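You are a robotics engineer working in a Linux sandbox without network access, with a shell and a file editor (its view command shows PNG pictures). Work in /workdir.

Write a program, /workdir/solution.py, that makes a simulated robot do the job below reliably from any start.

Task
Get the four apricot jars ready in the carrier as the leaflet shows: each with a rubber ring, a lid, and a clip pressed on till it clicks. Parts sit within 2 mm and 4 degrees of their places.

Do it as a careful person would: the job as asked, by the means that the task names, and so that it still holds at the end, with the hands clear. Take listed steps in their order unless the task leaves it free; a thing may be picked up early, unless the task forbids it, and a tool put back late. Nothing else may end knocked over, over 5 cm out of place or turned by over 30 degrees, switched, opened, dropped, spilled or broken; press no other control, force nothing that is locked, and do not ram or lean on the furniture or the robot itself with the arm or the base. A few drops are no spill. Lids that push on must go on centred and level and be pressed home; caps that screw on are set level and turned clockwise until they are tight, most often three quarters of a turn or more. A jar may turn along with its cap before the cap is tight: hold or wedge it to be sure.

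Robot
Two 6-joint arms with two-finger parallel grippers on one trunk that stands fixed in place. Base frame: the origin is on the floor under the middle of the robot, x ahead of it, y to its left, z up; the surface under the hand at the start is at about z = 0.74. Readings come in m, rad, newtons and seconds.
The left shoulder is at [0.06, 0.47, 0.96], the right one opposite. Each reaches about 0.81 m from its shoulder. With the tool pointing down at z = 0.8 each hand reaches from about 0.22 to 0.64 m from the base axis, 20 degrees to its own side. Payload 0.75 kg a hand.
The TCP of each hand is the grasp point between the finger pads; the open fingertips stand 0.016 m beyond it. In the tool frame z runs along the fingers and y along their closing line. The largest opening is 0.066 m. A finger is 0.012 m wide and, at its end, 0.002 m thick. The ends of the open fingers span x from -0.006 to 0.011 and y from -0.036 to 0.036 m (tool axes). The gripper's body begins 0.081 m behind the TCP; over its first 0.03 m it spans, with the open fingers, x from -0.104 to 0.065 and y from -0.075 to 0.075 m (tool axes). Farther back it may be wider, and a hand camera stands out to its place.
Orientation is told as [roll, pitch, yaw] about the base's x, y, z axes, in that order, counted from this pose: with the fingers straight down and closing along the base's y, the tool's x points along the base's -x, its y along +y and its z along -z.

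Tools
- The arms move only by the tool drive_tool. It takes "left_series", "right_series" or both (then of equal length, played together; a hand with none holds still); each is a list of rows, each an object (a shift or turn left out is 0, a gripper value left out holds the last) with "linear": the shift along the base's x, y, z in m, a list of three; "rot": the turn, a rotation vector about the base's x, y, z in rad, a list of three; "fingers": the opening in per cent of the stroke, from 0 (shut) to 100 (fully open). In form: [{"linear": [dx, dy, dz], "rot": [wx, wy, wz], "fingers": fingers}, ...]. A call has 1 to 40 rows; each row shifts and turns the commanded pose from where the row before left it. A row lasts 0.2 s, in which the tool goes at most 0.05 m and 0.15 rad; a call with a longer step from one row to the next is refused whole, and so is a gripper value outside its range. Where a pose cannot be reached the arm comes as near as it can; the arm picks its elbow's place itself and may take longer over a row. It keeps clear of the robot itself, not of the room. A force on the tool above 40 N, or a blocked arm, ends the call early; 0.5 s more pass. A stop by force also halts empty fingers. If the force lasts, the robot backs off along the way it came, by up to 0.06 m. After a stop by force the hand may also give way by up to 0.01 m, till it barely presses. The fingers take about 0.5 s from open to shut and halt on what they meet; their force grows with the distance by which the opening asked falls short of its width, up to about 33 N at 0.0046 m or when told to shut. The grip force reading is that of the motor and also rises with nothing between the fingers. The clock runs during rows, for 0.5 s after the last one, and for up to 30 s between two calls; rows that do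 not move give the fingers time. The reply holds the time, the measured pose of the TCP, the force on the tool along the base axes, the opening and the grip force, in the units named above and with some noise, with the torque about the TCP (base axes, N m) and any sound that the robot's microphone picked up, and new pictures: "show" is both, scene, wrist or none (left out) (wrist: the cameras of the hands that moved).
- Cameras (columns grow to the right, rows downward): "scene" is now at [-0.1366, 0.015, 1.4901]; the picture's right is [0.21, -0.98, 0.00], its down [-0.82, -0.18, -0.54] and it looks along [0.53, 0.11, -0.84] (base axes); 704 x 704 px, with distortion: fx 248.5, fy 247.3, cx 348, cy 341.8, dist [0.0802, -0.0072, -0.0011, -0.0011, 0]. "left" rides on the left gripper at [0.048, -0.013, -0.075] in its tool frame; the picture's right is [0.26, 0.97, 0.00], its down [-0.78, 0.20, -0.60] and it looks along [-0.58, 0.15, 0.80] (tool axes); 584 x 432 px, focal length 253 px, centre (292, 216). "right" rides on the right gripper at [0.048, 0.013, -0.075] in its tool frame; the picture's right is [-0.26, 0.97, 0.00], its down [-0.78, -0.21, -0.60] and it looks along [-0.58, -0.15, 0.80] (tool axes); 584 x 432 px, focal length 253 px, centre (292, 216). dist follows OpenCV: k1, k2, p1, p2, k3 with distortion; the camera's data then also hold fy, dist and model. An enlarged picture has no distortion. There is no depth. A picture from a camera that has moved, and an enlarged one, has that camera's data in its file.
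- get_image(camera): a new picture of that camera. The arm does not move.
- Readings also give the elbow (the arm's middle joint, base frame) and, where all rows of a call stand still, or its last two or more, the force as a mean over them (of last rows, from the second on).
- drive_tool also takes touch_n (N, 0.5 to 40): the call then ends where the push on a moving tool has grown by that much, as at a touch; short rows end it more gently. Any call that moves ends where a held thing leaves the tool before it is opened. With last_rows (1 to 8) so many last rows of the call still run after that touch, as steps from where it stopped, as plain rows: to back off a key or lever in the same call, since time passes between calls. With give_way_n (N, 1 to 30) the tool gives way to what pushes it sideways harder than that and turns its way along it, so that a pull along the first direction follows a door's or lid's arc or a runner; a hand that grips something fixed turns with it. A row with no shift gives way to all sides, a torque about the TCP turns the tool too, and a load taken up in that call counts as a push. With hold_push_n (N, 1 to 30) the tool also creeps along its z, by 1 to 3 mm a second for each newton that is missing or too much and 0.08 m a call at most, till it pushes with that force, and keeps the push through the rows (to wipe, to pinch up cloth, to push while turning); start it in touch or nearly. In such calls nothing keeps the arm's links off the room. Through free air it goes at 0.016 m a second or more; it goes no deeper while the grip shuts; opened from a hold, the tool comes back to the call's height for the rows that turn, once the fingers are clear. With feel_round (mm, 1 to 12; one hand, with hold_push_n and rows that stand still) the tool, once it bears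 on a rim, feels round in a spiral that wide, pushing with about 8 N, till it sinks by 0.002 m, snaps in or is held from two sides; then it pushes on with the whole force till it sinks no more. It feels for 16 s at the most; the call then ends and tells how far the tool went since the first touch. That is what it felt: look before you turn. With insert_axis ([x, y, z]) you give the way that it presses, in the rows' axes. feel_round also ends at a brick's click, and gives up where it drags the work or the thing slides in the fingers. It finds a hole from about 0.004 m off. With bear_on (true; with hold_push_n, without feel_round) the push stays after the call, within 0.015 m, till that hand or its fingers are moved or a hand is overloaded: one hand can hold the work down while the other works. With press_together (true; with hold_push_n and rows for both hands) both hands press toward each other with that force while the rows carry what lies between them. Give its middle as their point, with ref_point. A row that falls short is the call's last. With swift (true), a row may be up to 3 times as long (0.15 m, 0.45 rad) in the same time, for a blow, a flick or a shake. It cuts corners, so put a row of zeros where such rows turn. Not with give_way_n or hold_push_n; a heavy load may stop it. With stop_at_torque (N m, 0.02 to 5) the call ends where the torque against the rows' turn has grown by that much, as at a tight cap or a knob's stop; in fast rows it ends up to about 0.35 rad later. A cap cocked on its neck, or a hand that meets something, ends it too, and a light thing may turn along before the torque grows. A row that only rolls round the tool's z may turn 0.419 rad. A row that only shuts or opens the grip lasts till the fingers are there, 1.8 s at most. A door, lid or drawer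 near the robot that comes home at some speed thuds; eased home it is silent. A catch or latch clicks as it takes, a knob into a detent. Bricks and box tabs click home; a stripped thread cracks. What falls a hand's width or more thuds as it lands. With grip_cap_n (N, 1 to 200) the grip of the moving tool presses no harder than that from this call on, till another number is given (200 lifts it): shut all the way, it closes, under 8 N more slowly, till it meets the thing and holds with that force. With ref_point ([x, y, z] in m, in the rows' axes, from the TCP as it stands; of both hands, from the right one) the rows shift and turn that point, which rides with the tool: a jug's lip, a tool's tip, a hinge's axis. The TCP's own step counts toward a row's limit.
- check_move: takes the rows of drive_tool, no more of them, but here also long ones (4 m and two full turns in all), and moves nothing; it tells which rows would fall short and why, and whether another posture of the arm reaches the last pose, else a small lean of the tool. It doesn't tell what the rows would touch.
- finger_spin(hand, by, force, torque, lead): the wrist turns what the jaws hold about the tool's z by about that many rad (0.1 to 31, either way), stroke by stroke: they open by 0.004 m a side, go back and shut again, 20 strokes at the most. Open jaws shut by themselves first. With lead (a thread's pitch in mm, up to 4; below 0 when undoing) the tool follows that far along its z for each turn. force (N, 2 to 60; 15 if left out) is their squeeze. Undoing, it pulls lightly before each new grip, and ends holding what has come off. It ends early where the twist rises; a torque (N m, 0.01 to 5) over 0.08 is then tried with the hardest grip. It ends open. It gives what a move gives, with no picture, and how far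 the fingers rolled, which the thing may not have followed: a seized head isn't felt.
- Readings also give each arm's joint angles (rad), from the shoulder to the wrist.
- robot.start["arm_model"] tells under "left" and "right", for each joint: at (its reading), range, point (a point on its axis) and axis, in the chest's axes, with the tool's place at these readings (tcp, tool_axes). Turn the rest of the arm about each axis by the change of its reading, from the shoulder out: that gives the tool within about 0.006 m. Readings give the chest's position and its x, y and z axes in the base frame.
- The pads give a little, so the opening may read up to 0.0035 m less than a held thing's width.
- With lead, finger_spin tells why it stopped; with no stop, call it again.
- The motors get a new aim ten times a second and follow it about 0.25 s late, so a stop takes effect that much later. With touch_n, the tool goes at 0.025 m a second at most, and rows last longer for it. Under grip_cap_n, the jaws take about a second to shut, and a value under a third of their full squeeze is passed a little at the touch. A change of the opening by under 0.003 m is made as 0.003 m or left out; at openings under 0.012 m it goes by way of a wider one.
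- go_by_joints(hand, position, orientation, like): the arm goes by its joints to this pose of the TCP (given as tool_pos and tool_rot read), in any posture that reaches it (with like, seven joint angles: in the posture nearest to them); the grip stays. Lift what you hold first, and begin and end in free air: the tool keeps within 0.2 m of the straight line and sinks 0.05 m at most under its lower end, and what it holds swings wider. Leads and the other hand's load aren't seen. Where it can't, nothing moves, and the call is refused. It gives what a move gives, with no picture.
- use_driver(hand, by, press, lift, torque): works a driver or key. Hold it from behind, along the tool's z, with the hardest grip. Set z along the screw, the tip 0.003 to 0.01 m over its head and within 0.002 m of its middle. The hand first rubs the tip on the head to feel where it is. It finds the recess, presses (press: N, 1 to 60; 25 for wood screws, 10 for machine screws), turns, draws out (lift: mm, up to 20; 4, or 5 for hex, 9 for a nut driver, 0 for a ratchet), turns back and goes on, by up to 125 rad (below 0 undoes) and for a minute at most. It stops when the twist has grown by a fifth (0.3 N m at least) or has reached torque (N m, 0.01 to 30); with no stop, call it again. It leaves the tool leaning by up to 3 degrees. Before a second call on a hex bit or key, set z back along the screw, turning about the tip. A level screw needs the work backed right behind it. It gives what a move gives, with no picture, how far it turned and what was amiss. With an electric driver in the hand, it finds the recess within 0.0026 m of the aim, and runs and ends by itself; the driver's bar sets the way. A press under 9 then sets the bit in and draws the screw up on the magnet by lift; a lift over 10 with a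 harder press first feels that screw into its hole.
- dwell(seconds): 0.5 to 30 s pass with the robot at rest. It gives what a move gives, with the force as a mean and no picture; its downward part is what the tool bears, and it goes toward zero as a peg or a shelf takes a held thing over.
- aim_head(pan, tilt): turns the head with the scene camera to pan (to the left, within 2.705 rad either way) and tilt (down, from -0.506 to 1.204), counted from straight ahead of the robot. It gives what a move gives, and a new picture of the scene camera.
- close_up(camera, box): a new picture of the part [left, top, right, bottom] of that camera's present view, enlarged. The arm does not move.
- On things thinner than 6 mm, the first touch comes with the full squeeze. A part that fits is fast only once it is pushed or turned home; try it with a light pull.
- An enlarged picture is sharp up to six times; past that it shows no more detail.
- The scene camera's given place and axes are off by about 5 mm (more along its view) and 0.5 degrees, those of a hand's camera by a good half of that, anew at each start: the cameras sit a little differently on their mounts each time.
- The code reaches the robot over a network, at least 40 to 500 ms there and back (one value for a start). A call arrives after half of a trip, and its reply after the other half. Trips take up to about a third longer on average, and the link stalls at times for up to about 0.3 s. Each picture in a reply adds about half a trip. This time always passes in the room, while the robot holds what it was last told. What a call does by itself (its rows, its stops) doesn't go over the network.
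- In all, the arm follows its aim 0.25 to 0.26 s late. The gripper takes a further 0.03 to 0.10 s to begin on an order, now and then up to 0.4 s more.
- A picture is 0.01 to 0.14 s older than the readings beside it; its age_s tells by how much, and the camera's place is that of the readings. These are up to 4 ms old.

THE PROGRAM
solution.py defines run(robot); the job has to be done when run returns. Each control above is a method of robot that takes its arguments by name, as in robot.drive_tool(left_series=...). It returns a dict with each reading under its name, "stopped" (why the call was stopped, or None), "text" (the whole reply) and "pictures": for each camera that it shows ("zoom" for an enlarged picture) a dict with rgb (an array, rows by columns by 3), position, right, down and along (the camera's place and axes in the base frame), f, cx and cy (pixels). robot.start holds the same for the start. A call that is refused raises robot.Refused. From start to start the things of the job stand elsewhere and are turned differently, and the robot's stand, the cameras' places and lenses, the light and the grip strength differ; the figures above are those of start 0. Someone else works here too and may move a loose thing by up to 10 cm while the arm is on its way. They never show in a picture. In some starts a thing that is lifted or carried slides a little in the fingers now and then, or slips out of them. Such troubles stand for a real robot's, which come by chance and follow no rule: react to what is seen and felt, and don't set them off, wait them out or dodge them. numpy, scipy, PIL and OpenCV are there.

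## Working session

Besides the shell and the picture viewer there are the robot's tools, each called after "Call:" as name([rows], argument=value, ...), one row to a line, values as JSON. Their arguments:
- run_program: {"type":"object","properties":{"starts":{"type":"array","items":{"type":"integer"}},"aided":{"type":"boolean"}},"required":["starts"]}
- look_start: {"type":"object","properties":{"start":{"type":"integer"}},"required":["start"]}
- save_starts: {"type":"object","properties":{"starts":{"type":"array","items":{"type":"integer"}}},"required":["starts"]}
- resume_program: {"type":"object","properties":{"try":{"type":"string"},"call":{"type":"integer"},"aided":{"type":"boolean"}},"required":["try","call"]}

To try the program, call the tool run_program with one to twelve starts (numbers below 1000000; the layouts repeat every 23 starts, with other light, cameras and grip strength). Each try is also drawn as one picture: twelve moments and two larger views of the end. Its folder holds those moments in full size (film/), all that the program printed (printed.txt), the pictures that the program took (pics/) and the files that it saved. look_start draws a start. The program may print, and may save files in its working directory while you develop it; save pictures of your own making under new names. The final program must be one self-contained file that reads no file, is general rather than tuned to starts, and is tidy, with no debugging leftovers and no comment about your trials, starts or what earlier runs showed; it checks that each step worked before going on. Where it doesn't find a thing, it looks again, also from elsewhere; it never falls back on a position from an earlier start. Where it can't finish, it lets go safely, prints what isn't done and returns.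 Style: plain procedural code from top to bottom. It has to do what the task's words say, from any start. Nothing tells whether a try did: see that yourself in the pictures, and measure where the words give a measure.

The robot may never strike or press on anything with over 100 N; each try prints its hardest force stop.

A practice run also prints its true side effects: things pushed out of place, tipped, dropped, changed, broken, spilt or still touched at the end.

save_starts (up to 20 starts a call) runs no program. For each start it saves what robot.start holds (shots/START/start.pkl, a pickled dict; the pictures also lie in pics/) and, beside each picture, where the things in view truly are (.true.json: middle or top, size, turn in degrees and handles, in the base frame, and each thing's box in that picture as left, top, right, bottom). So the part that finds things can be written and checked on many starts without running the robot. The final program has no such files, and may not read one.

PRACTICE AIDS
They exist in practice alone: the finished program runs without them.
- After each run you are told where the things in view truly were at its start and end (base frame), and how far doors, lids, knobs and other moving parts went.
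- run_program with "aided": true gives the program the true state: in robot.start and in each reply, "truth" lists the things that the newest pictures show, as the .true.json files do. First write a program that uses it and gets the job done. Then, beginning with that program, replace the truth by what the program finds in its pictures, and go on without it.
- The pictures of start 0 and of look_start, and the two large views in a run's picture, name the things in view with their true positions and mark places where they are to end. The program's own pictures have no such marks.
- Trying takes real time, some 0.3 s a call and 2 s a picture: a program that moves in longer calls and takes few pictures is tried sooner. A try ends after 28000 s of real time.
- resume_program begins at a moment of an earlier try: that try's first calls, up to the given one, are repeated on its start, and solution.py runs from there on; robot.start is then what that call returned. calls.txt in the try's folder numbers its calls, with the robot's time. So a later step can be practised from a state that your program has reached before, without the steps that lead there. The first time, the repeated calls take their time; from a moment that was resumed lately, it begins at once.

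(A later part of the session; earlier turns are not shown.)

View /tmp/a.png

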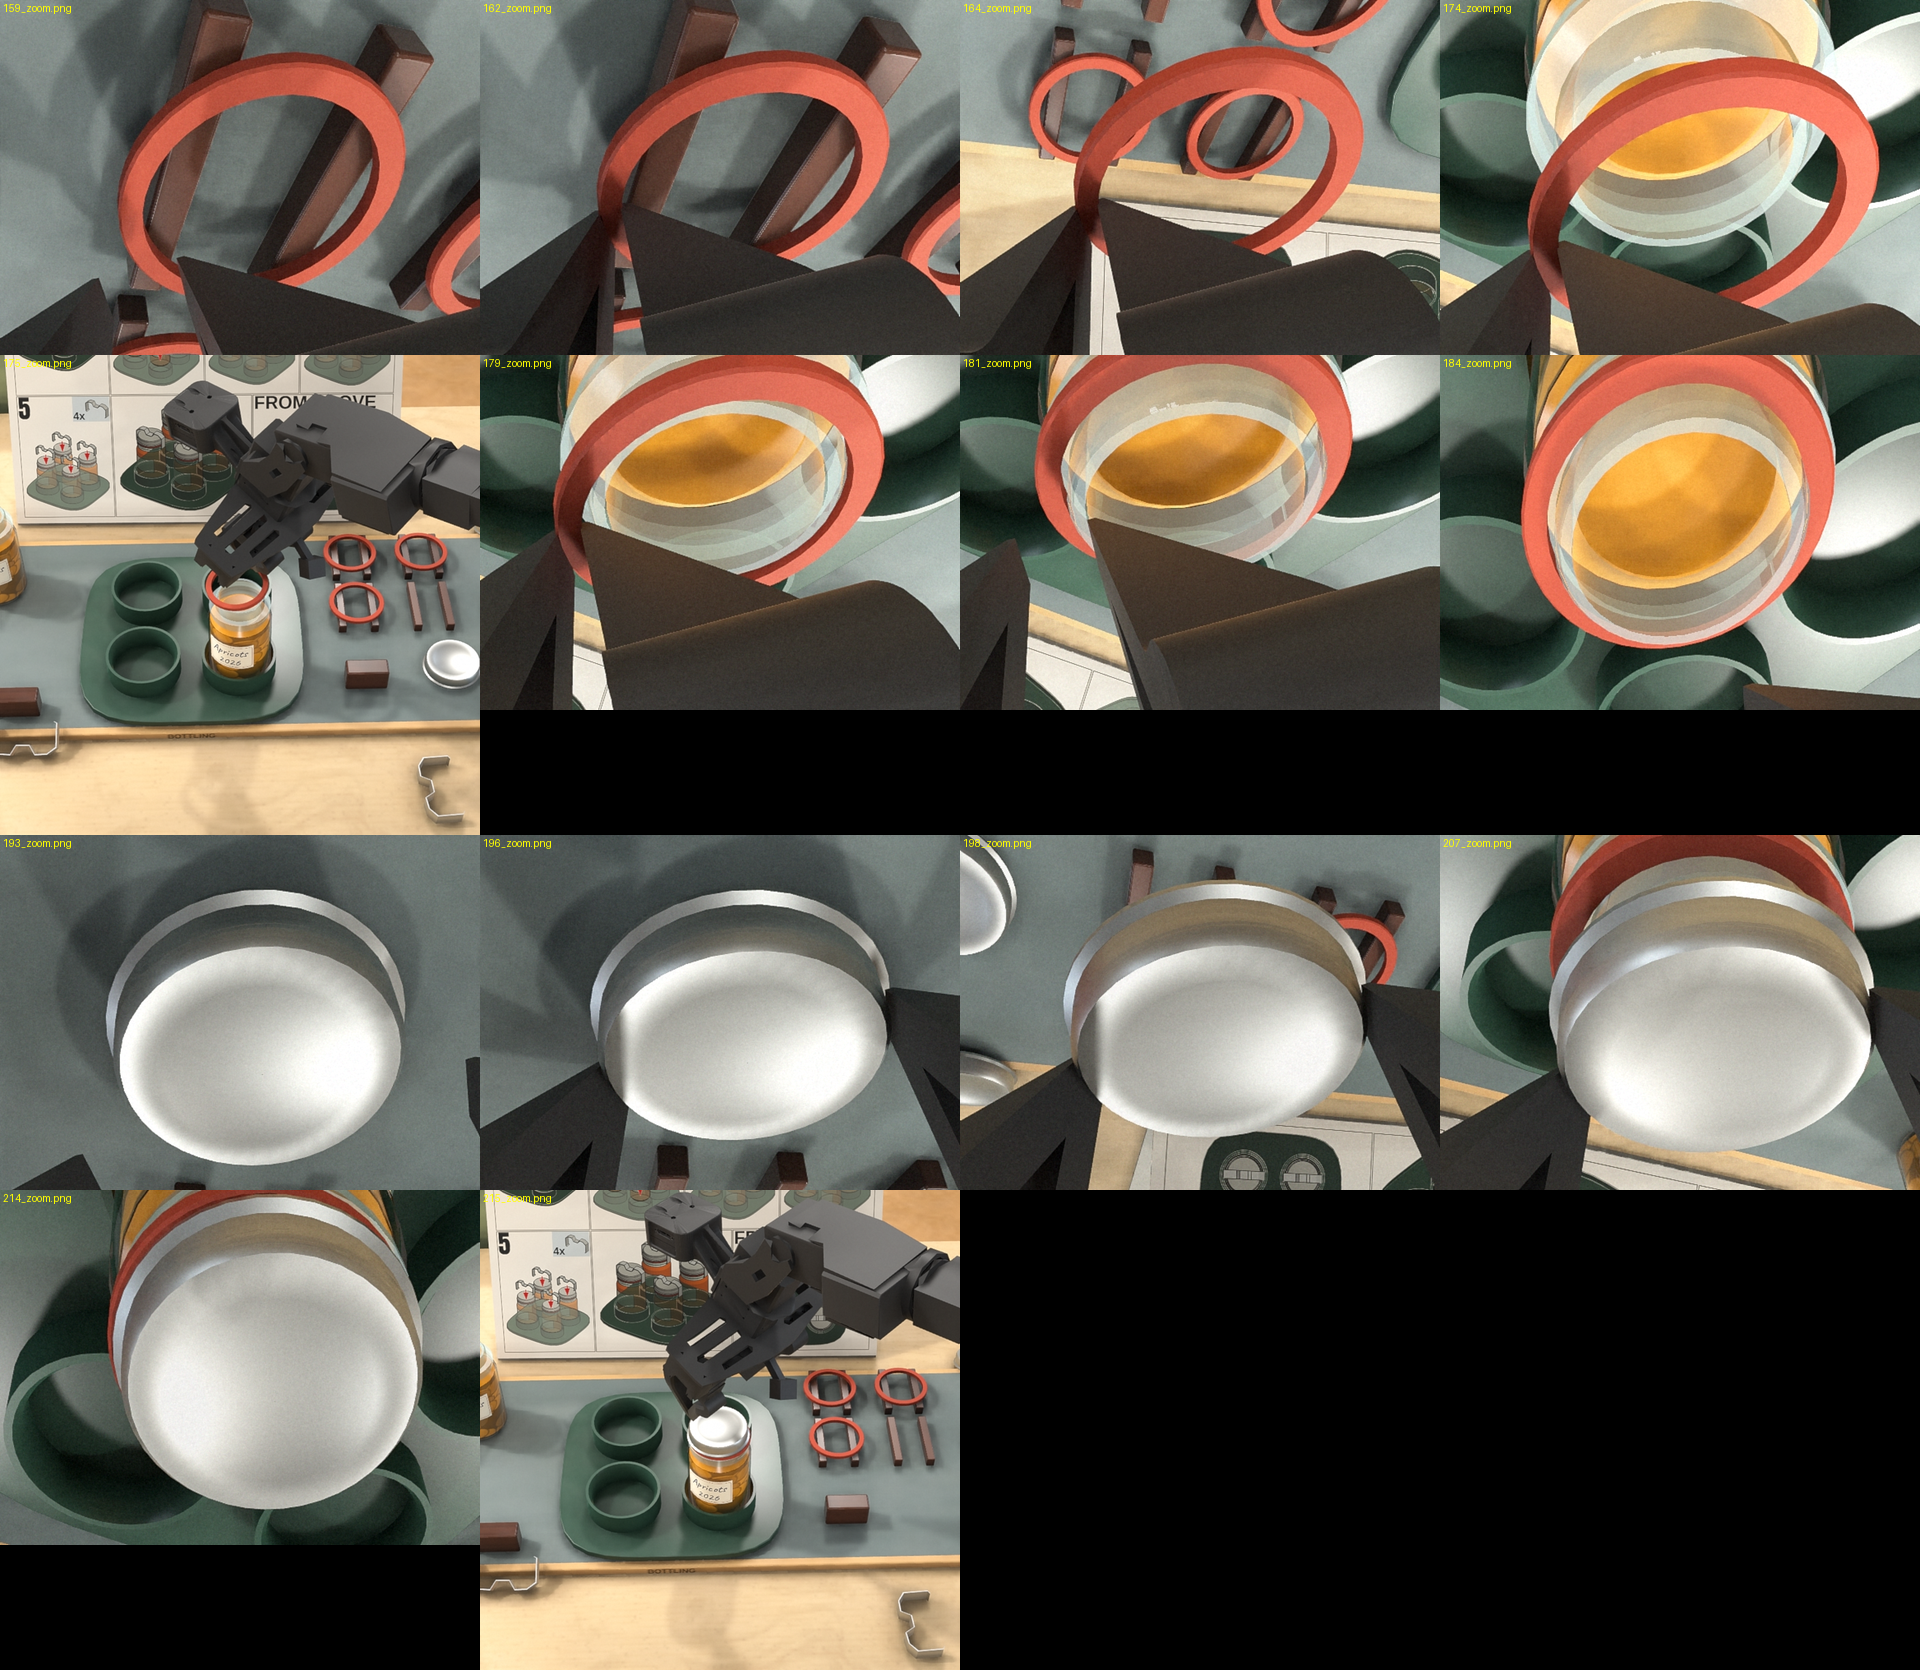

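```bash
cd /workdir; ls; wc -l src/* dev/*; cat src/a_head.py src/b_arm.py src/c_motion.py
```

```text
dev
pics
runs
shots
solution.py
src
start0
    78 src/a_head.py
    79 src/b_arm.py
   120 src/c_motion.py
   213 src/d_pictures.py
    33 src/e_shapes.py
   157 src/f_calib.py
     9 dev/CAL.pkl
  3934 dev/D.pkl
    25 dev/G.pkl
   105 dev/base0.py
    14 dev/c1.py
    44 dev/c2.py
    21 dev/c3.py
    34 dev/c4.py
    15 dev/c5.py
    57 dev/devlog.py
    21 dev/e1.py
    21 dev/e2.py
    10 dev/e3.py
    14 dev/e4.py
    33 dev/e5.py
    18 dev/e6.py
   104 dev/edge0.py
    11 dev/jl.py
    23 dev/k1.py
    20 dev/kin0.py
    11 dev/lib.py
    24 dev/m1.py
     2 dev/mk.sh
    13 dev/mont.py
     9 dev/poses_009_start0.pkl
     6 dev/poses_009_start16.pkl
    15 dev/poses_all.pkl
    25 dev/tools.py
     7 dev/x1.py
    42 dev/x2.py
    46 dev/x3.py
    53 dev/x4.py
  5466 total
"""Gets four apricot jars ready in their carrier: jars, then rings, lids and clips.

The board under the carrier is found in the scene camera, and both arms are calibrated against it
with their own cameras. Each part is then found, measured from close by, carried (by way of the
table where one grip cannot do it), set in its place and checked there.

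Lengths are in metres and angles in radians. A pose is a 4 x 4 matrix, and most helpers take stacks
of poses. The dict `s` carries the robot and all that is known about the scene.
"""
import cv2
import numpy as np
from scipy.spatial.transform import Rotation

X, Y, Z = np.eye(3)
DEG = np.pi / 180
HANDS = ("left", "right")


# ---------------------------------------------------------------- geometry

def unit(v):
    return v / np.linalg.norm(v, axis=-1, keepdims=True)


def shift(x=0.0, y=0.0, z=0.0):
    x, y, z = np.broadcast_arrays(x, y, z)
    pose = np.tile(np.eye(4), x.shape + (1, 1))
    pose[..., :3, 3] = np.stack([x, y, z], -1)
    return pose


def spin(axis, angle):
    """The turn about coordinate axis 0, 1 or 2."""
    i, j = (axis + 1) % 3, (axis + 2) % 3
    pose = np.tile(np.eye(4), np.shape(angle) + (1, 1))
    pose[..., i, i] = pose[..., j, j] = np.cos(angle)
    pose[..., j, i] = np.sin(angle)
    pose[..., i, j] = -np.sin(angle)
    return pose


def pose_of(six):
    """The pose for a shift and a rotation vector."""
    pose = shift(*six[:3])
    pose[:3, :3] = Rotation.from_rotvec(six[3:]).as_matrix()
    return pose


def nudged(pose, six):
    """The pose shifted, and turned about its own origin, along the outer axes."""
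    out = pose.copy()
    out[:3, 3] += six[:3]
    out[:3, :3] = Rotation.from_rotvec(six[3:]).as_matrix() @ pose[:3, :3]
    return out


def gap(start, end):
    """The nudge that takes one pose to another."""
    return np.r_[end[:3, 3] - start[:3, 3], Rotation.from_matrix(end[:3, :3] @ start[:3, :3].T).as_rotvec()]


def inv(pose):
    return np.linalg.inv(pose)


def carry(pose, points):
    return points @ np.swapaxes(pose[..., :3, :3], -1, -2) + pose[..., None, :3, 3]


def grid(*axes):
    """Every combination of the values, as one flat array for each axis."""
    return [a.ravel() for a in np.meshgrid(*axes, indexing="ij")]


def jacobian(function, x, step=1e-5):
    value = function(x)
    return value, np.stack([(function(x + step * e) - value) / step for e in np.eye(len(x))], -1)


# ---------------------------------------------------------------- the arms

SHOULDER = {"left": np.array([0.06, 0.47, 0.96]), "right": np.array([0.06, -0.47, 0.96])}
JOINT_SIGNS = {"left": np.array([-1, 1, 1, -1, 1, -1]), "right": np.ones(6)}
UPPER_ARM, ELBOW_OFFSET, FOREARM, HAND_LENGTH = 0.3, 0.05955, 0.3, 0.1997
JOINT_LOW = np.array([-2.0, -1.5, 0.42, -2.8, 0.28, -2.95])
JOINT_HIGH = np.array([2.0, 1.15, 2.75, 2.8, 1.95, 2.95])
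DOWN = spin(1, np.pi)
STROKE = 0.066

# An arm's errors: joint offsets, the camera's mount and the arm's foot, with their likely sizes.
ERROR_SIZES = np.r_[[0.02] * 3, [0.04] * 3, [0.003] * 3, [0.005] * 3, [0.01] * 3, [0.012] * 3]


def links(hand, q):
    """Poses of the forearm (at the elbow) and of the tool for joint angles q."""
    q = np.moveaxis(q, -1, 0)
    upper = shift(*SHOULDER[hand]) @ spin(2, q[0]) @ spin(1, q[1])
    fore = upper @ shift(ELBOW_OFFSET, 0, UPPER_ARM) @ spin(1, q[2] - np.pi / 2)
    wrist = fore @ shift(FOREARM) @ spin(0, q[3]) @ spin(1, q[4]) @ spin(0, q[5])
    return fore, wrist @ shift(HAND_LENGTH) @ spin(1, np.pi / 2)


def solve_joints(hand, tool):
    """Joint angles, elbow up and wrist bent forward, that put the tool at a pose."""
    wrist = tool[..., :3, 3] - HAND_LENGTH * tool[..., :3, 2] - SHOULDER[hand]
    upper, span = np.hypot(ELBOW_OFFSET, UPPER_ARM), np.linalg.norm(wrist, axis=-1)
    waist = np.arctan2(wrist[..., 1], wrist[..., 0])
    rise = np.arcsin(wrist[..., 2] / span) + np.arccos(
        np.clip((upper ** 2 + span ** 2 - FOREARM ** 2) / (2 * upper * span), -1, 1))
    bend = np.arccos(np.clip((span ** 2 - upper ** 2 - FOREARM ** 2) / (2 * upper * FOREARM), -1, 1))
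    shoulder = np.arctan2(UPPER_ARM, ELBOW_OFFSET) - rise
    m = spin(1, rise - bend) @ spin(2, -waist) @ tool @ spin(1, -np.pi / 2)
    return np.stack([waist, shoulder, bend - rise - shoulder + np.pi / 2, np.arctan2(m[..., 1, 0], -m[..., 2, 0]),
                     np.arccos(np.clip(m[..., 0, 0], -1, 1)), np.arctan2(m[..., 0, 1], m[..., 0, 2])], -1)


def joint_room(q):
    """How far the nearest joint is from the end of its useful range; negative outside."""
    return np.minimum(q - JOINT_LOW, JOINT_HIGH - q).min(-1)


def foot(hand, errors):
    return shift(*SHOULDER[hand]) @ pose_of(errors[12:]) @ shift(*-SHOULDER[hand])


def tool_at(arm, q, errors=None):
    """Where the tool truly is when the motors read q."""
    errors = arm["errors"] if errors is None else errors
    return foot(arm["hand"], errors) @ links(arm["hand"], q + errors[:6])[1]


def joints_for(arm, tool):
    """What the motors must read for the tool to be truly at a pose."""
    return solve_joints(arm["hand"], inv(foot(arm["hand"], arm["errors"])) @ tool) - arm["errors"][:6]


def mount(arm, errors=None):
    """The camera's true pose in the tool's frame."""
    return nudged(arm["mount"], (arm["errors"] if errors is None else errors)[6:12])


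def leaning(point, azimuth, tilt, roll=0.0):
    """Tool poses at a point, with the fingers leaning from straight down toward an azimuth."""
    return shift(*point) @ spin(2, azimuth) @ spin(1, -tilt) @ DOWN @ spin(2, roll)


def bearing(hand, point):
    return np.arctan2(point[1] - SHOULDER[hand][1], point[0] - SHOULDER[hand][0])


def new_arm(start, hand):
    model = start["arm_model"][hand]
    tool = shift(*(np.array(model["tcp"]) + [0, 0, SHOULDER[hand][2]]))
    tool[:3, :3] = Rotation.from_matrix(np.transpose(model["tool_axes"])).as_matrix()
    return {"hand": hand, "mount": inv(tool) @ stated_pose(start["pictures"][hand]), "errors": np.zeros(18),
            "sightings": [], "load": None, "trim": np.zeros(6), "push": 0.0, "push_at": np.zeros(3)}


# ---------------------------------------------------------------- motion
#
# The joints give under the arm's weight and stick by friction, so every move aims off for both. What
# is still missed goes into the arm's trim.

SAG = np.array([0, 0.039, 0.027, 0.09, 0.06, 0])
STICK = np.array([0.0024, 0, 0.0055, 0.002, 0.003, 0.002])
STICK_BY_LOAD = np.array([0, 0.03, 0, 0, 0, 0])
STIFFNESS = np.array([75, 270, 210, 45, 110, 10])
LEAST_STEP = np.array([0.0005, 0.0005, 0.001, 0.002, 0.002, 0.004])


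def command(s, name, **arguments):
    """Calls the robot and takes its readings over."""
    reply = getattr(s["robot"], name)(**arguments)
    take_readings(s, reply)
    return reply


def take_readings(s, reply):
    """The joint readings are coarse, so they are sharpened with the reading of the tool's place."""
    for hand in HANDS:
        if hand + "_tool_pos" in reply:
            q = np.delete(reply[hand + "_joint angles"], 2) * JOINT_SIGNS[hand]
            place, slope = jacobian(lambda x: links(hand, x)[1][:3, 3], q)
            miss = np.array(reply[hand + "_tool_pos"]) - place
            s[hand].update(q=q + slope.T @ np.linalg.solve(slope @ slope.T + 0.03 * np.eye(3), miss),
                           opening=reply[hand + "_opening"], force=np.array(reply[hand + "_wrist_force"]))


def tool_now(arm):
    return tool_at(arm, arm["q"])


def resting_aim(arm, q):
    """The aim at which the joints rest at q with no help from friction, and how far friction holds them."""
    tools = links(arm["hand"], q + np.vstack([np.zeros(6), 1e-5 * np.eye(6)]))[1]
    heights = carry(tools, np.array([[-0.04, 0, -0.11], arm["push_at"]]))[..., 2]
    own, outer = (heights[0] - heights[1:]).T / 1e-5
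    return q - SAG * own + arm["push"] * outer / STIFFNESS + arm["trim"], STICK + STICK_BY_LOAD * np.abs(own)


def rows_along(hand, aims, pace):
    """Rows that take the commanded pose through joint aims, on straight lines in joint space."""
    rows = []
    for start, end in zip(aims, aims[1:]):
        count = max(1, int(np.ceil(np.abs(end - start).max() / (0.16 * pace))))
        while True:
            poses = links(hand, np.linspace(start, end, count + 1))[1]
            steps = np.array([gap(a, b) for a, b in zip(poses, poses[1:])])
            over = max(np.linalg.norm(steps[:, :3], axis=1).max() / (0.045 * pace),
                       np.linalg.norm(steps[:, 3:], axis=1).max() / (0.145 * min(1, 1.5 * pace)))
            if over <= 1:
                break
            count = int(np.ceil(count * over))
        rows += [{"linear": step[:3].tolist(), "rot": step[3:].tolist()} for step in steps]
    return rows


def drive(s, arm, aims, pace=1.0, fingers=None, **options):
    """Sends joint aims as rows. After a stop or a shortfall the commanded pose is no longer known."""
    rows = rows_along(arm["hand"], [arm["aim"], *aims], pace)
    if fingers is not None:
        rows[0]["fingers"] = float(np.clip(100 * fingers / STROKE, 0, 100))
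    arm["aim"] = aims[-1]
    for first in range(0, len(rows), 40):
        reply = command(s, "drive_tool", **{arm["hand"] + "_series": rows[first:first + 40]}, **options)
        if reply["stopped"] or "out of reach" in reply["text"]:
            arm.update(lost=True, aim=resting_aim(arm, arm["q"])[0])
            break
    return reply


def set_aim(s, arm, aim):
    """Goes to a joint aim in free air by the joints, which makes the commanded pose known."""
    tool = links(arm["hand"], aim)[1]
    command(s, "go_by_joints", hand=arm["hand"], position=tool[:3, 3].tolist(),
            orientation=Rotation.from_matrix((tool @ DOWN)[:3, :3]).as_euler("xyz").tolist(),
            like=np.insert(aim * JOINT_SIGNS[arm["hand"]], 2, 0).tolist())
    arm.update(aim=aim, lost=False)


def move(s, arm, path, pace=1.0, hold=True, free=True, **options):
    """Moves through joint readings. With `hold` the aim is eased back at the end, so that the arm does not creep."""
    aims, before = [], arm["q"]
    for q in path:
        rest, stick = resting_aim(arm, q)
        aims.append(rest + stick * np.clip((q - before) / LEAST_STEP, -1, 1))
        before = q
    reply = drive(s, arm, aims + [aims[-1], rest] * hold, pace, **options)
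    if free and not reply["stopped"]:
        arm["trim"] = np.clip(arm["trim"] + 0.5 * np.clip(path[-1] - arm["q"], -0.008, 0.008), -0.03, 0.03)
    return reply


def line_to(arm, start, end, step=0.01):
    """Joint readings along the straight way from one tool pose to another."""
    way = gap(start, end)
    count = int(max(np.linalg.norm(way[:3]) / step, np.linalg.norm(way[3:]) / 0.1)) + 1
    return joints_for(arm, np.array([nudged(start, way * k / count) for k in range(1, count + 1)]))


def glide(s, arm, tool, pace=0.4, **options):
    return move(s, arm, line_to(arm, tool_now(arm), tool, 0.035 * pace), pace, **options)


def settle(s, arm, tool, point, across, upright=0.001, tries=8):
    """Corrects in free air until a point of the tool's frame is where it should be, across and upright."""
    for _ in range(tries):
        miss = carry(tool_now(arm), point)[0] - carry(tool, point)[0]
        if np.hypot(*miss[:2]) < across and abs(miss[2]) < upright:
            return True
        move(s, arm, [joints_for(arm, tool)])
    return False


def set_fingers(s, arm, opening, **options):
    rows = [{"fingers": float(np.clip(100 * opening / STROKE, 0, 100))}, {"linear": [0, 0, 0]}]
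    return command(s, "drive_tool", **{arm["hand"] + "_series": rows}, **options)
```

```bash
cd /workdir; cat src/d_pictures.py src/e_shapes.py
```

```text
# ---------------------------------------------------------------- pictures and outlines
#
# An outline is an array with a row for each edge point: place (0:3), direction of the edge (3:6), a
# direction across it (6:9), the mix of red, green and blue that grows that way (9:12; all zero where
# any change counts) and whether it can be seen (12).

LIGHTER = np.array([1, 1, 1]) / 3
WARMER = np.array([0.5, 0, -0.5])
REDDER = np.array([0.5, -0.5, 0])
COOLER = np.array([0, 0.5, 0.5])
ANY = np.zeros(3)


def stated_pose(picture):
    pose = shift(*picture["position"])
    pose[:3, :3] = Rotation.from_matrix(np.transpose([picture[k] for k in ("right", "down", "along")])).as_matrix()
    return pose


def new_view(picture, pose):
    rgb = np.asarray(picture["rgb"], np.float32)
    return {"pose": pose, "f": picture["f"], "centre": np.array([picture["cx"], picture["cy"]]),
            "dist": picture.get("dist"), "image": cv2.GaussianBlur(rgb, (0, 0), 0.7),
            "size": np.array(rgb.shape[1::-1]), "hidden": np.zeros(rgb.shape[:2], np.uint8)}


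def project(view, points):
    local = (points - view["pose"][:3, 3]) @ view["pose"][:3, :3]
    flat = local[..., :2] / np.maximum(local[..., 2:], 1e-3)
    if view["dist"] is not None:
        r2 = (flat ** 2).sum(-1, keepdims=True)
        flat = flat * (1 + view["dist"][0] * r2 + view["dist"][1] * r2 ** 2)
    return view["f"] * flat + view["centre"]


def sample(image, pixels, smooth=cv2.INTER_LINEAR):
    """The image at a two-dimensional array of pixel places."""
    return cv2.remap(image, (pixels - 0.5).astype(np.float32), None, smooth, borderMode=cv2.BORDER_REPLICATE)


def hide(view, points, margin=3):
    """Marks what a convex body covers in a view."""
    hull = cv2.convexHull(np.clip(project(view, points), -9000, 9000).astype(np.int32))
    cv2.fillConvexPoly(view["hidden"], hull, 1)
    cv2.polylines(view["hidden"], [hull], True, 1, 2 * margin + 1)


def edge_rows(points, along, across, mix, seen=True):
    rows = np.empty((len(points), 13))
    rows[:, :3], rows[:, 3:6], rows[:, 6:9], rows[:, 9:12], rows[:, 12] = points, along, across, mix, seen
    return rows


def line_edge(start, end, across, mix, step, seen=True):
    start, end = np.array(start), np.array(end)
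    count = max(2, round(np.linalg.norm(end - start) / step))
    points = start + (np.arange(count)[:, None] + 0.5) / count * (end - start)
    return edge_rows(points, unit(end - start), across, mix, seen)


def spokes(count):
    angle = np.arange(count) * 2 * np.pi / count
    return np.c_[np.cos(angle), np.sin(angle), np.zeros(count)]


def circle_edge(radius, height, mix, count=40, seen=True):
    """A circle about the z axis; the mix grows outward."""
    out = spokes(count)
    return edge_rows(radius * out + np.multiply.outer(height, Z), np.cross(Z, out), out, mix, seen)


def box_edges(centre, half, eye, mix):
    """The silhouette of a box; the mix grows outward."""
    edges, axes = [], np.eye(3)
    for k, a, b in zip(*grid(range(3), (-1, 1), (-1, 1))):
        i, j = (k + 1) % 3, (k + 2) % 3
        middle = centre + a * half[i] * axes[i] + b * half[j] * axes[j]
        reach = (half[k] - 0.002) * axes[k]
        if ((eye - middle)[i] * a > 0) != ((eye - middle)[j] * b > 0):
            edges.append(line_edge(middle - reach, middle + reach, a * axes[i] + b * axes[j], mix, 0.005))
    return edges


def placed(outline, pose):
    out = np.broadcast_to(outline, pose.shape[:-2] + outline.shape).copy()
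    turn = np.swapaxes(pose[..., :3, :3], -1, -2)
    out[..., :3] = carry(pose, outline[:, :3])
    out[..., 3:6], out[..., 6:9] = outline[:, 3:6] @ turn, outline[:, 6:9] @ turn
    return out


def outline_in(view, shape, pose):
    """A shape's outline in its own frame, as the view sees it at a pose."""
    outline = shape((inv(pose) @ view["pose"])[:3, 3])
    return outline[outline[:, 12] > 0]


def trace(view, edges):
    """Pixel places and pixel normals of edge points, and which of them the view shows."""
    at = project(view, edges[..., :3])
    along = project(view, edges[..., :3] + 1e-4 * edges[..., 3:6]) - at
    across = project(view, edges[..., :3] + 1e-4 * edges[..., 6:9]) - at
    normal = unit(along[..., ::-1] * [-1, 1] + 1e-12)
    normal *= np.sign((normal * across).sum(-1, keepdims=True))
    pixel = np.clip(at, 0, view["size"] - 1).astype(int)
    shown = ((at > 3) & (at < view["size"] - 3)).all(-1) & (view["hidden"][pixel[..., 1], pixel[..., 0]] == 0)
    return at, normal, shown


def response(slope, mix):
    """How strongly a change of colour across an edge agrees with the expected one."""
    return np.where(mix.any(-1), (slope * mix).sum(-1), 0.8 * np.sqrt((slope ** 2).mean(-1)))


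def match_edges(view, edges, reach):
    """For each shown edge point the best picture edge within reach (pixels) along its normal."""
    at, normal, shown = trace(view, edges)
    index = np.flatnonzero(shown)
    if not len(index):
        return index, at[index], normal[index], 0
    at, normal, offsets = at[index], normal[index], np.arange(-reach - 1, reach + 1.01, 0.5)
    line = at[:, None] + offsets[:, None] * normal[:, None]
    side = 1.2 * normal[:, None, ::-1] * [-1, 1]
    profile = sum(sample(view["image"], line + k * side, cv2.INTER_CUBIC) for k in (-1, 0, 1)) / 3
    slope = (profile[:, 2:] - profile[:, :-2]) / (profile.mean(1, keepdims=True) + 10)
    strength = response(slope, edges[index, None, 9:12])
    before, middle, after = strength[:, :-2], strength[:, 1:-1], strength[:, 2:]
    peak = (middle >= before) & (middle > after) & (middle > 0.02)
    score = np.sqrt(np.abs(middle)) * peak * np.exp(-0.5 * (offsets[2:-2] / reach) ** 2)
    best = np.arange(len(index)), score.argmax(1)
    fine = 0.25 * (before - after)[best] / np.minimum((before - 2 * middle + after)[best], -1e-9)
    found = at + (offsets[2:-2][best[1]] + fine)[:, None] * normal
    good = score[best] > 0
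    return index[good], found[good], normal[good], len(index)


def fit_pose(views, shape, pose, spread, reaches, prior=None):
    """Fits a shape's pose to the edges in the views.

    `spread` is how far the pose may be from `prior` (shift and turn, along the outer axes). Gives the
    pose, its information matrix, and the share and the number of edge points that lie on an edge.
    """
    prior = pose if prior is None else prior
    hold = np.diag(1 / np.square(spread))
    for reach in reaches:
        misses, slopes, shown = [], [], 0
        for view in views:
            edges = placed(outline_in(view, shape, pose), pose)
            index, found, normal, count = match_edges(view, edges, reach)
            points, shown = edges[index, :3], shown + count
            at = project(view, points)
            pull = np.stack([((project(view, points + 1e-5 * e) - at) * normal).sum(1) / 1e-5 for e in np.eye(3)], 1)
            misses.append(((at - found) * normal).sum(1))
            slopes.append(np.c_[pull, np.cross(points - pose[:3, 3], pull)])
        miss, slope, step = np.concatenate(misses), np.vstack(slopes), np.zeros(6)
        for width in np.maximum(0.7, 0.7 * reach * 0.8 ** np.arange(6)):
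            weight = 2 / (1 + ((miss + slope @ step) / width) ** 2) ** 2
            information = slope.T @ (weight[:, None] * slope)
            step = -np.linalg.solve(information + hold, slope.T @ (weight * miss) + hold @ gap(prior, pose))
        pose = nudged(pose, step)
    hits = int((np.abs(miss + slope @ step) < 0.9).sum())
    return pose, information, hits / max(shown, 1), hits


def score_poses(view, outline, poses, blur, cap=0.05):
    """How well an outline lies on the picture's edges at each of many poses."""
    if blur not in view:
        soft = cv2.GaussianBlur(np.log(view["image"] + 10), (0, 0), blur)
        view[blur] = np.stack([cv2.Sobel(soft, cv2.CV_32F, *d) / 8 for d in ((1, 0), (0, 1))], 2)
    scores = []
    for part in np.array_split(poses, 1 + len(poses) * len(outline) // 100000):
        at, normal, shown = trace(view, placed(outline, part))
        pixel = np.clip(at, 0, view["size"] - 1).astype(int)
        slopes = view[blur][pixel[..., 1], pixel[..., 0]]
        slope = slopes[..., 0, :] * normal[..., :1] + slopes[..., 1, :] * normal[..., 1:]
        scores.append((np.clip(response(slope, outline[:, 9:12]) / cap, 0, 1) * shown).mean(1))
    return np.concatenate(scores)


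def zoom_box(view, points):
    """The part of a view, of the view's own shape, that just holds some points."""
    pixels = project(view, points)
    half = view["size"] / 2 * np.clip((np.ptp(pixels, axis=0) / view["size"]).max(), 1 / 6, 1)
    middle = np.clip((pixels.min(0) + pixels.max(0)) / 2, half, view["size"] - half)
    return np.clip(np.r_[middle - half, middle + half], 0, np.tile(view["size"], 2)).tolist()


def around(point, radius):
    return point + radius * np.vstack([np.eye(3), -np.eye(3)])


def scene_view(s, points):
    """An enlarged picture from the scene camera that holds some points."""
    picture = command(s, "close_up", camera="scene", box=zoom_box(s["scene"], points))["pictures"]["zoom"]
    return new_view(picture, s["scene"]["pose"])


def hand_view(s, arm, points=None):
    """A picture from a hand's camera, enlarged to hold some points if they are given."""
    hand = arm["hand"]
    if points is None:
        picture = command(s, "get_image", camera=hand)["pictures"][hand]
    else:
        box = zoom_box(dict(arm["lens"], pose=tool_now(arm) @ mount(arm)), points)
        picture = command(s, "close_up", camera=hand, box=box)["pictures"]["zoom"]
    arm["q"] = solve_joints(hand, stated_pose(picture) @ inv(arm["mount"]))
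    view = new_view(picture, tool_now(arm) @ mount(arm))
    view.update(q=arm["q"], tool=tool_now(arm))
    for finger in finger_corners(arm["opening"]):
        hide(view, carry(view["tool"], finger), round(view["f"] / 80))
    return view


# ---------------------------------------------------------------- the shapes of things

# The board's frame has its origin on the mat, under the middle of the carrier.
MAT_NEAR, MAT_FAR, MAT_SIDE = -0.1068, 0.1363, 0.3717
POCKETS = [np.array([x, y, 0]) for x in (0.045, -0.045) for y in (-0.045, 0.045)]
POCKET_INNER, POCKET_OUTER, POCKET_TOP = 0.0321, 0.0351, 0.0295
BLOCK_HALF = np.array([0.0083, 0.0193, 0.0114])
BLOCKS = [np.array([x, y, BLOCK_HALF[2]]) for x, y in ((-0.085, 0.16), (-0.085, 0.235), (-0.085, 0.31), (-0.06, -0.165))]
RAIL_HALF = np.array([0.0295, 0.0038, 0.0046])
RAILS = [np.array([x, y + side, RAIL_HALF[2]])
         for x in (0.033, 0.105) for y in (-0.165, -0.24) for side in (-0.016, 0.016)]


def board_shape(eye):
    corners = [(MAT_NEAR, -MAT_SIDE, 0), (MAT_NEAR, MAT_SIDE, 0), (MAT_FAR, MAT_SIDE, 0), (MAT_FAR, -MAT_SIDE, 0)]
    edges = [line_edge(a, b, out, WARMER, 0.007)
             for a, b, out in zip(corners, corners[1:] + corners[:1], (-X, Y, X, -Y))]
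    for pocket in POCKETS:
        rim = np.vstack([circle_edge(POCKET_INNER, POCKET_TOP, LIGHTER), circle_edge(POCKET_OUTER, POCKET_TOP, -LIGHTER)])
        edges.append(placed(rim, shift(*pocket)))
    for centres, half in ((BLOCKS, BLOCK_HALF), (RAILS, RAIL_HALF)):
        for centre in centres:
            edges += box_edges(centre, half, eye, COOLER)
    return np.vstack(edges)


def finger_corners(opening):
    """Corners of the two fingers in the tool's frame."""
    sections = [(0.016, -0.006, 0.007, 0.002), (-0.045, -0.028, 0.028, 0.018), (-0.06, -0.028, 0.028, 0.022)]
    return [np.array([[x, side * (opening / 2 + y), z] for z, low, high, thick in sections
                      for x in (low, high) for y in (0, thick)]) for side in (-1, 1)]
```

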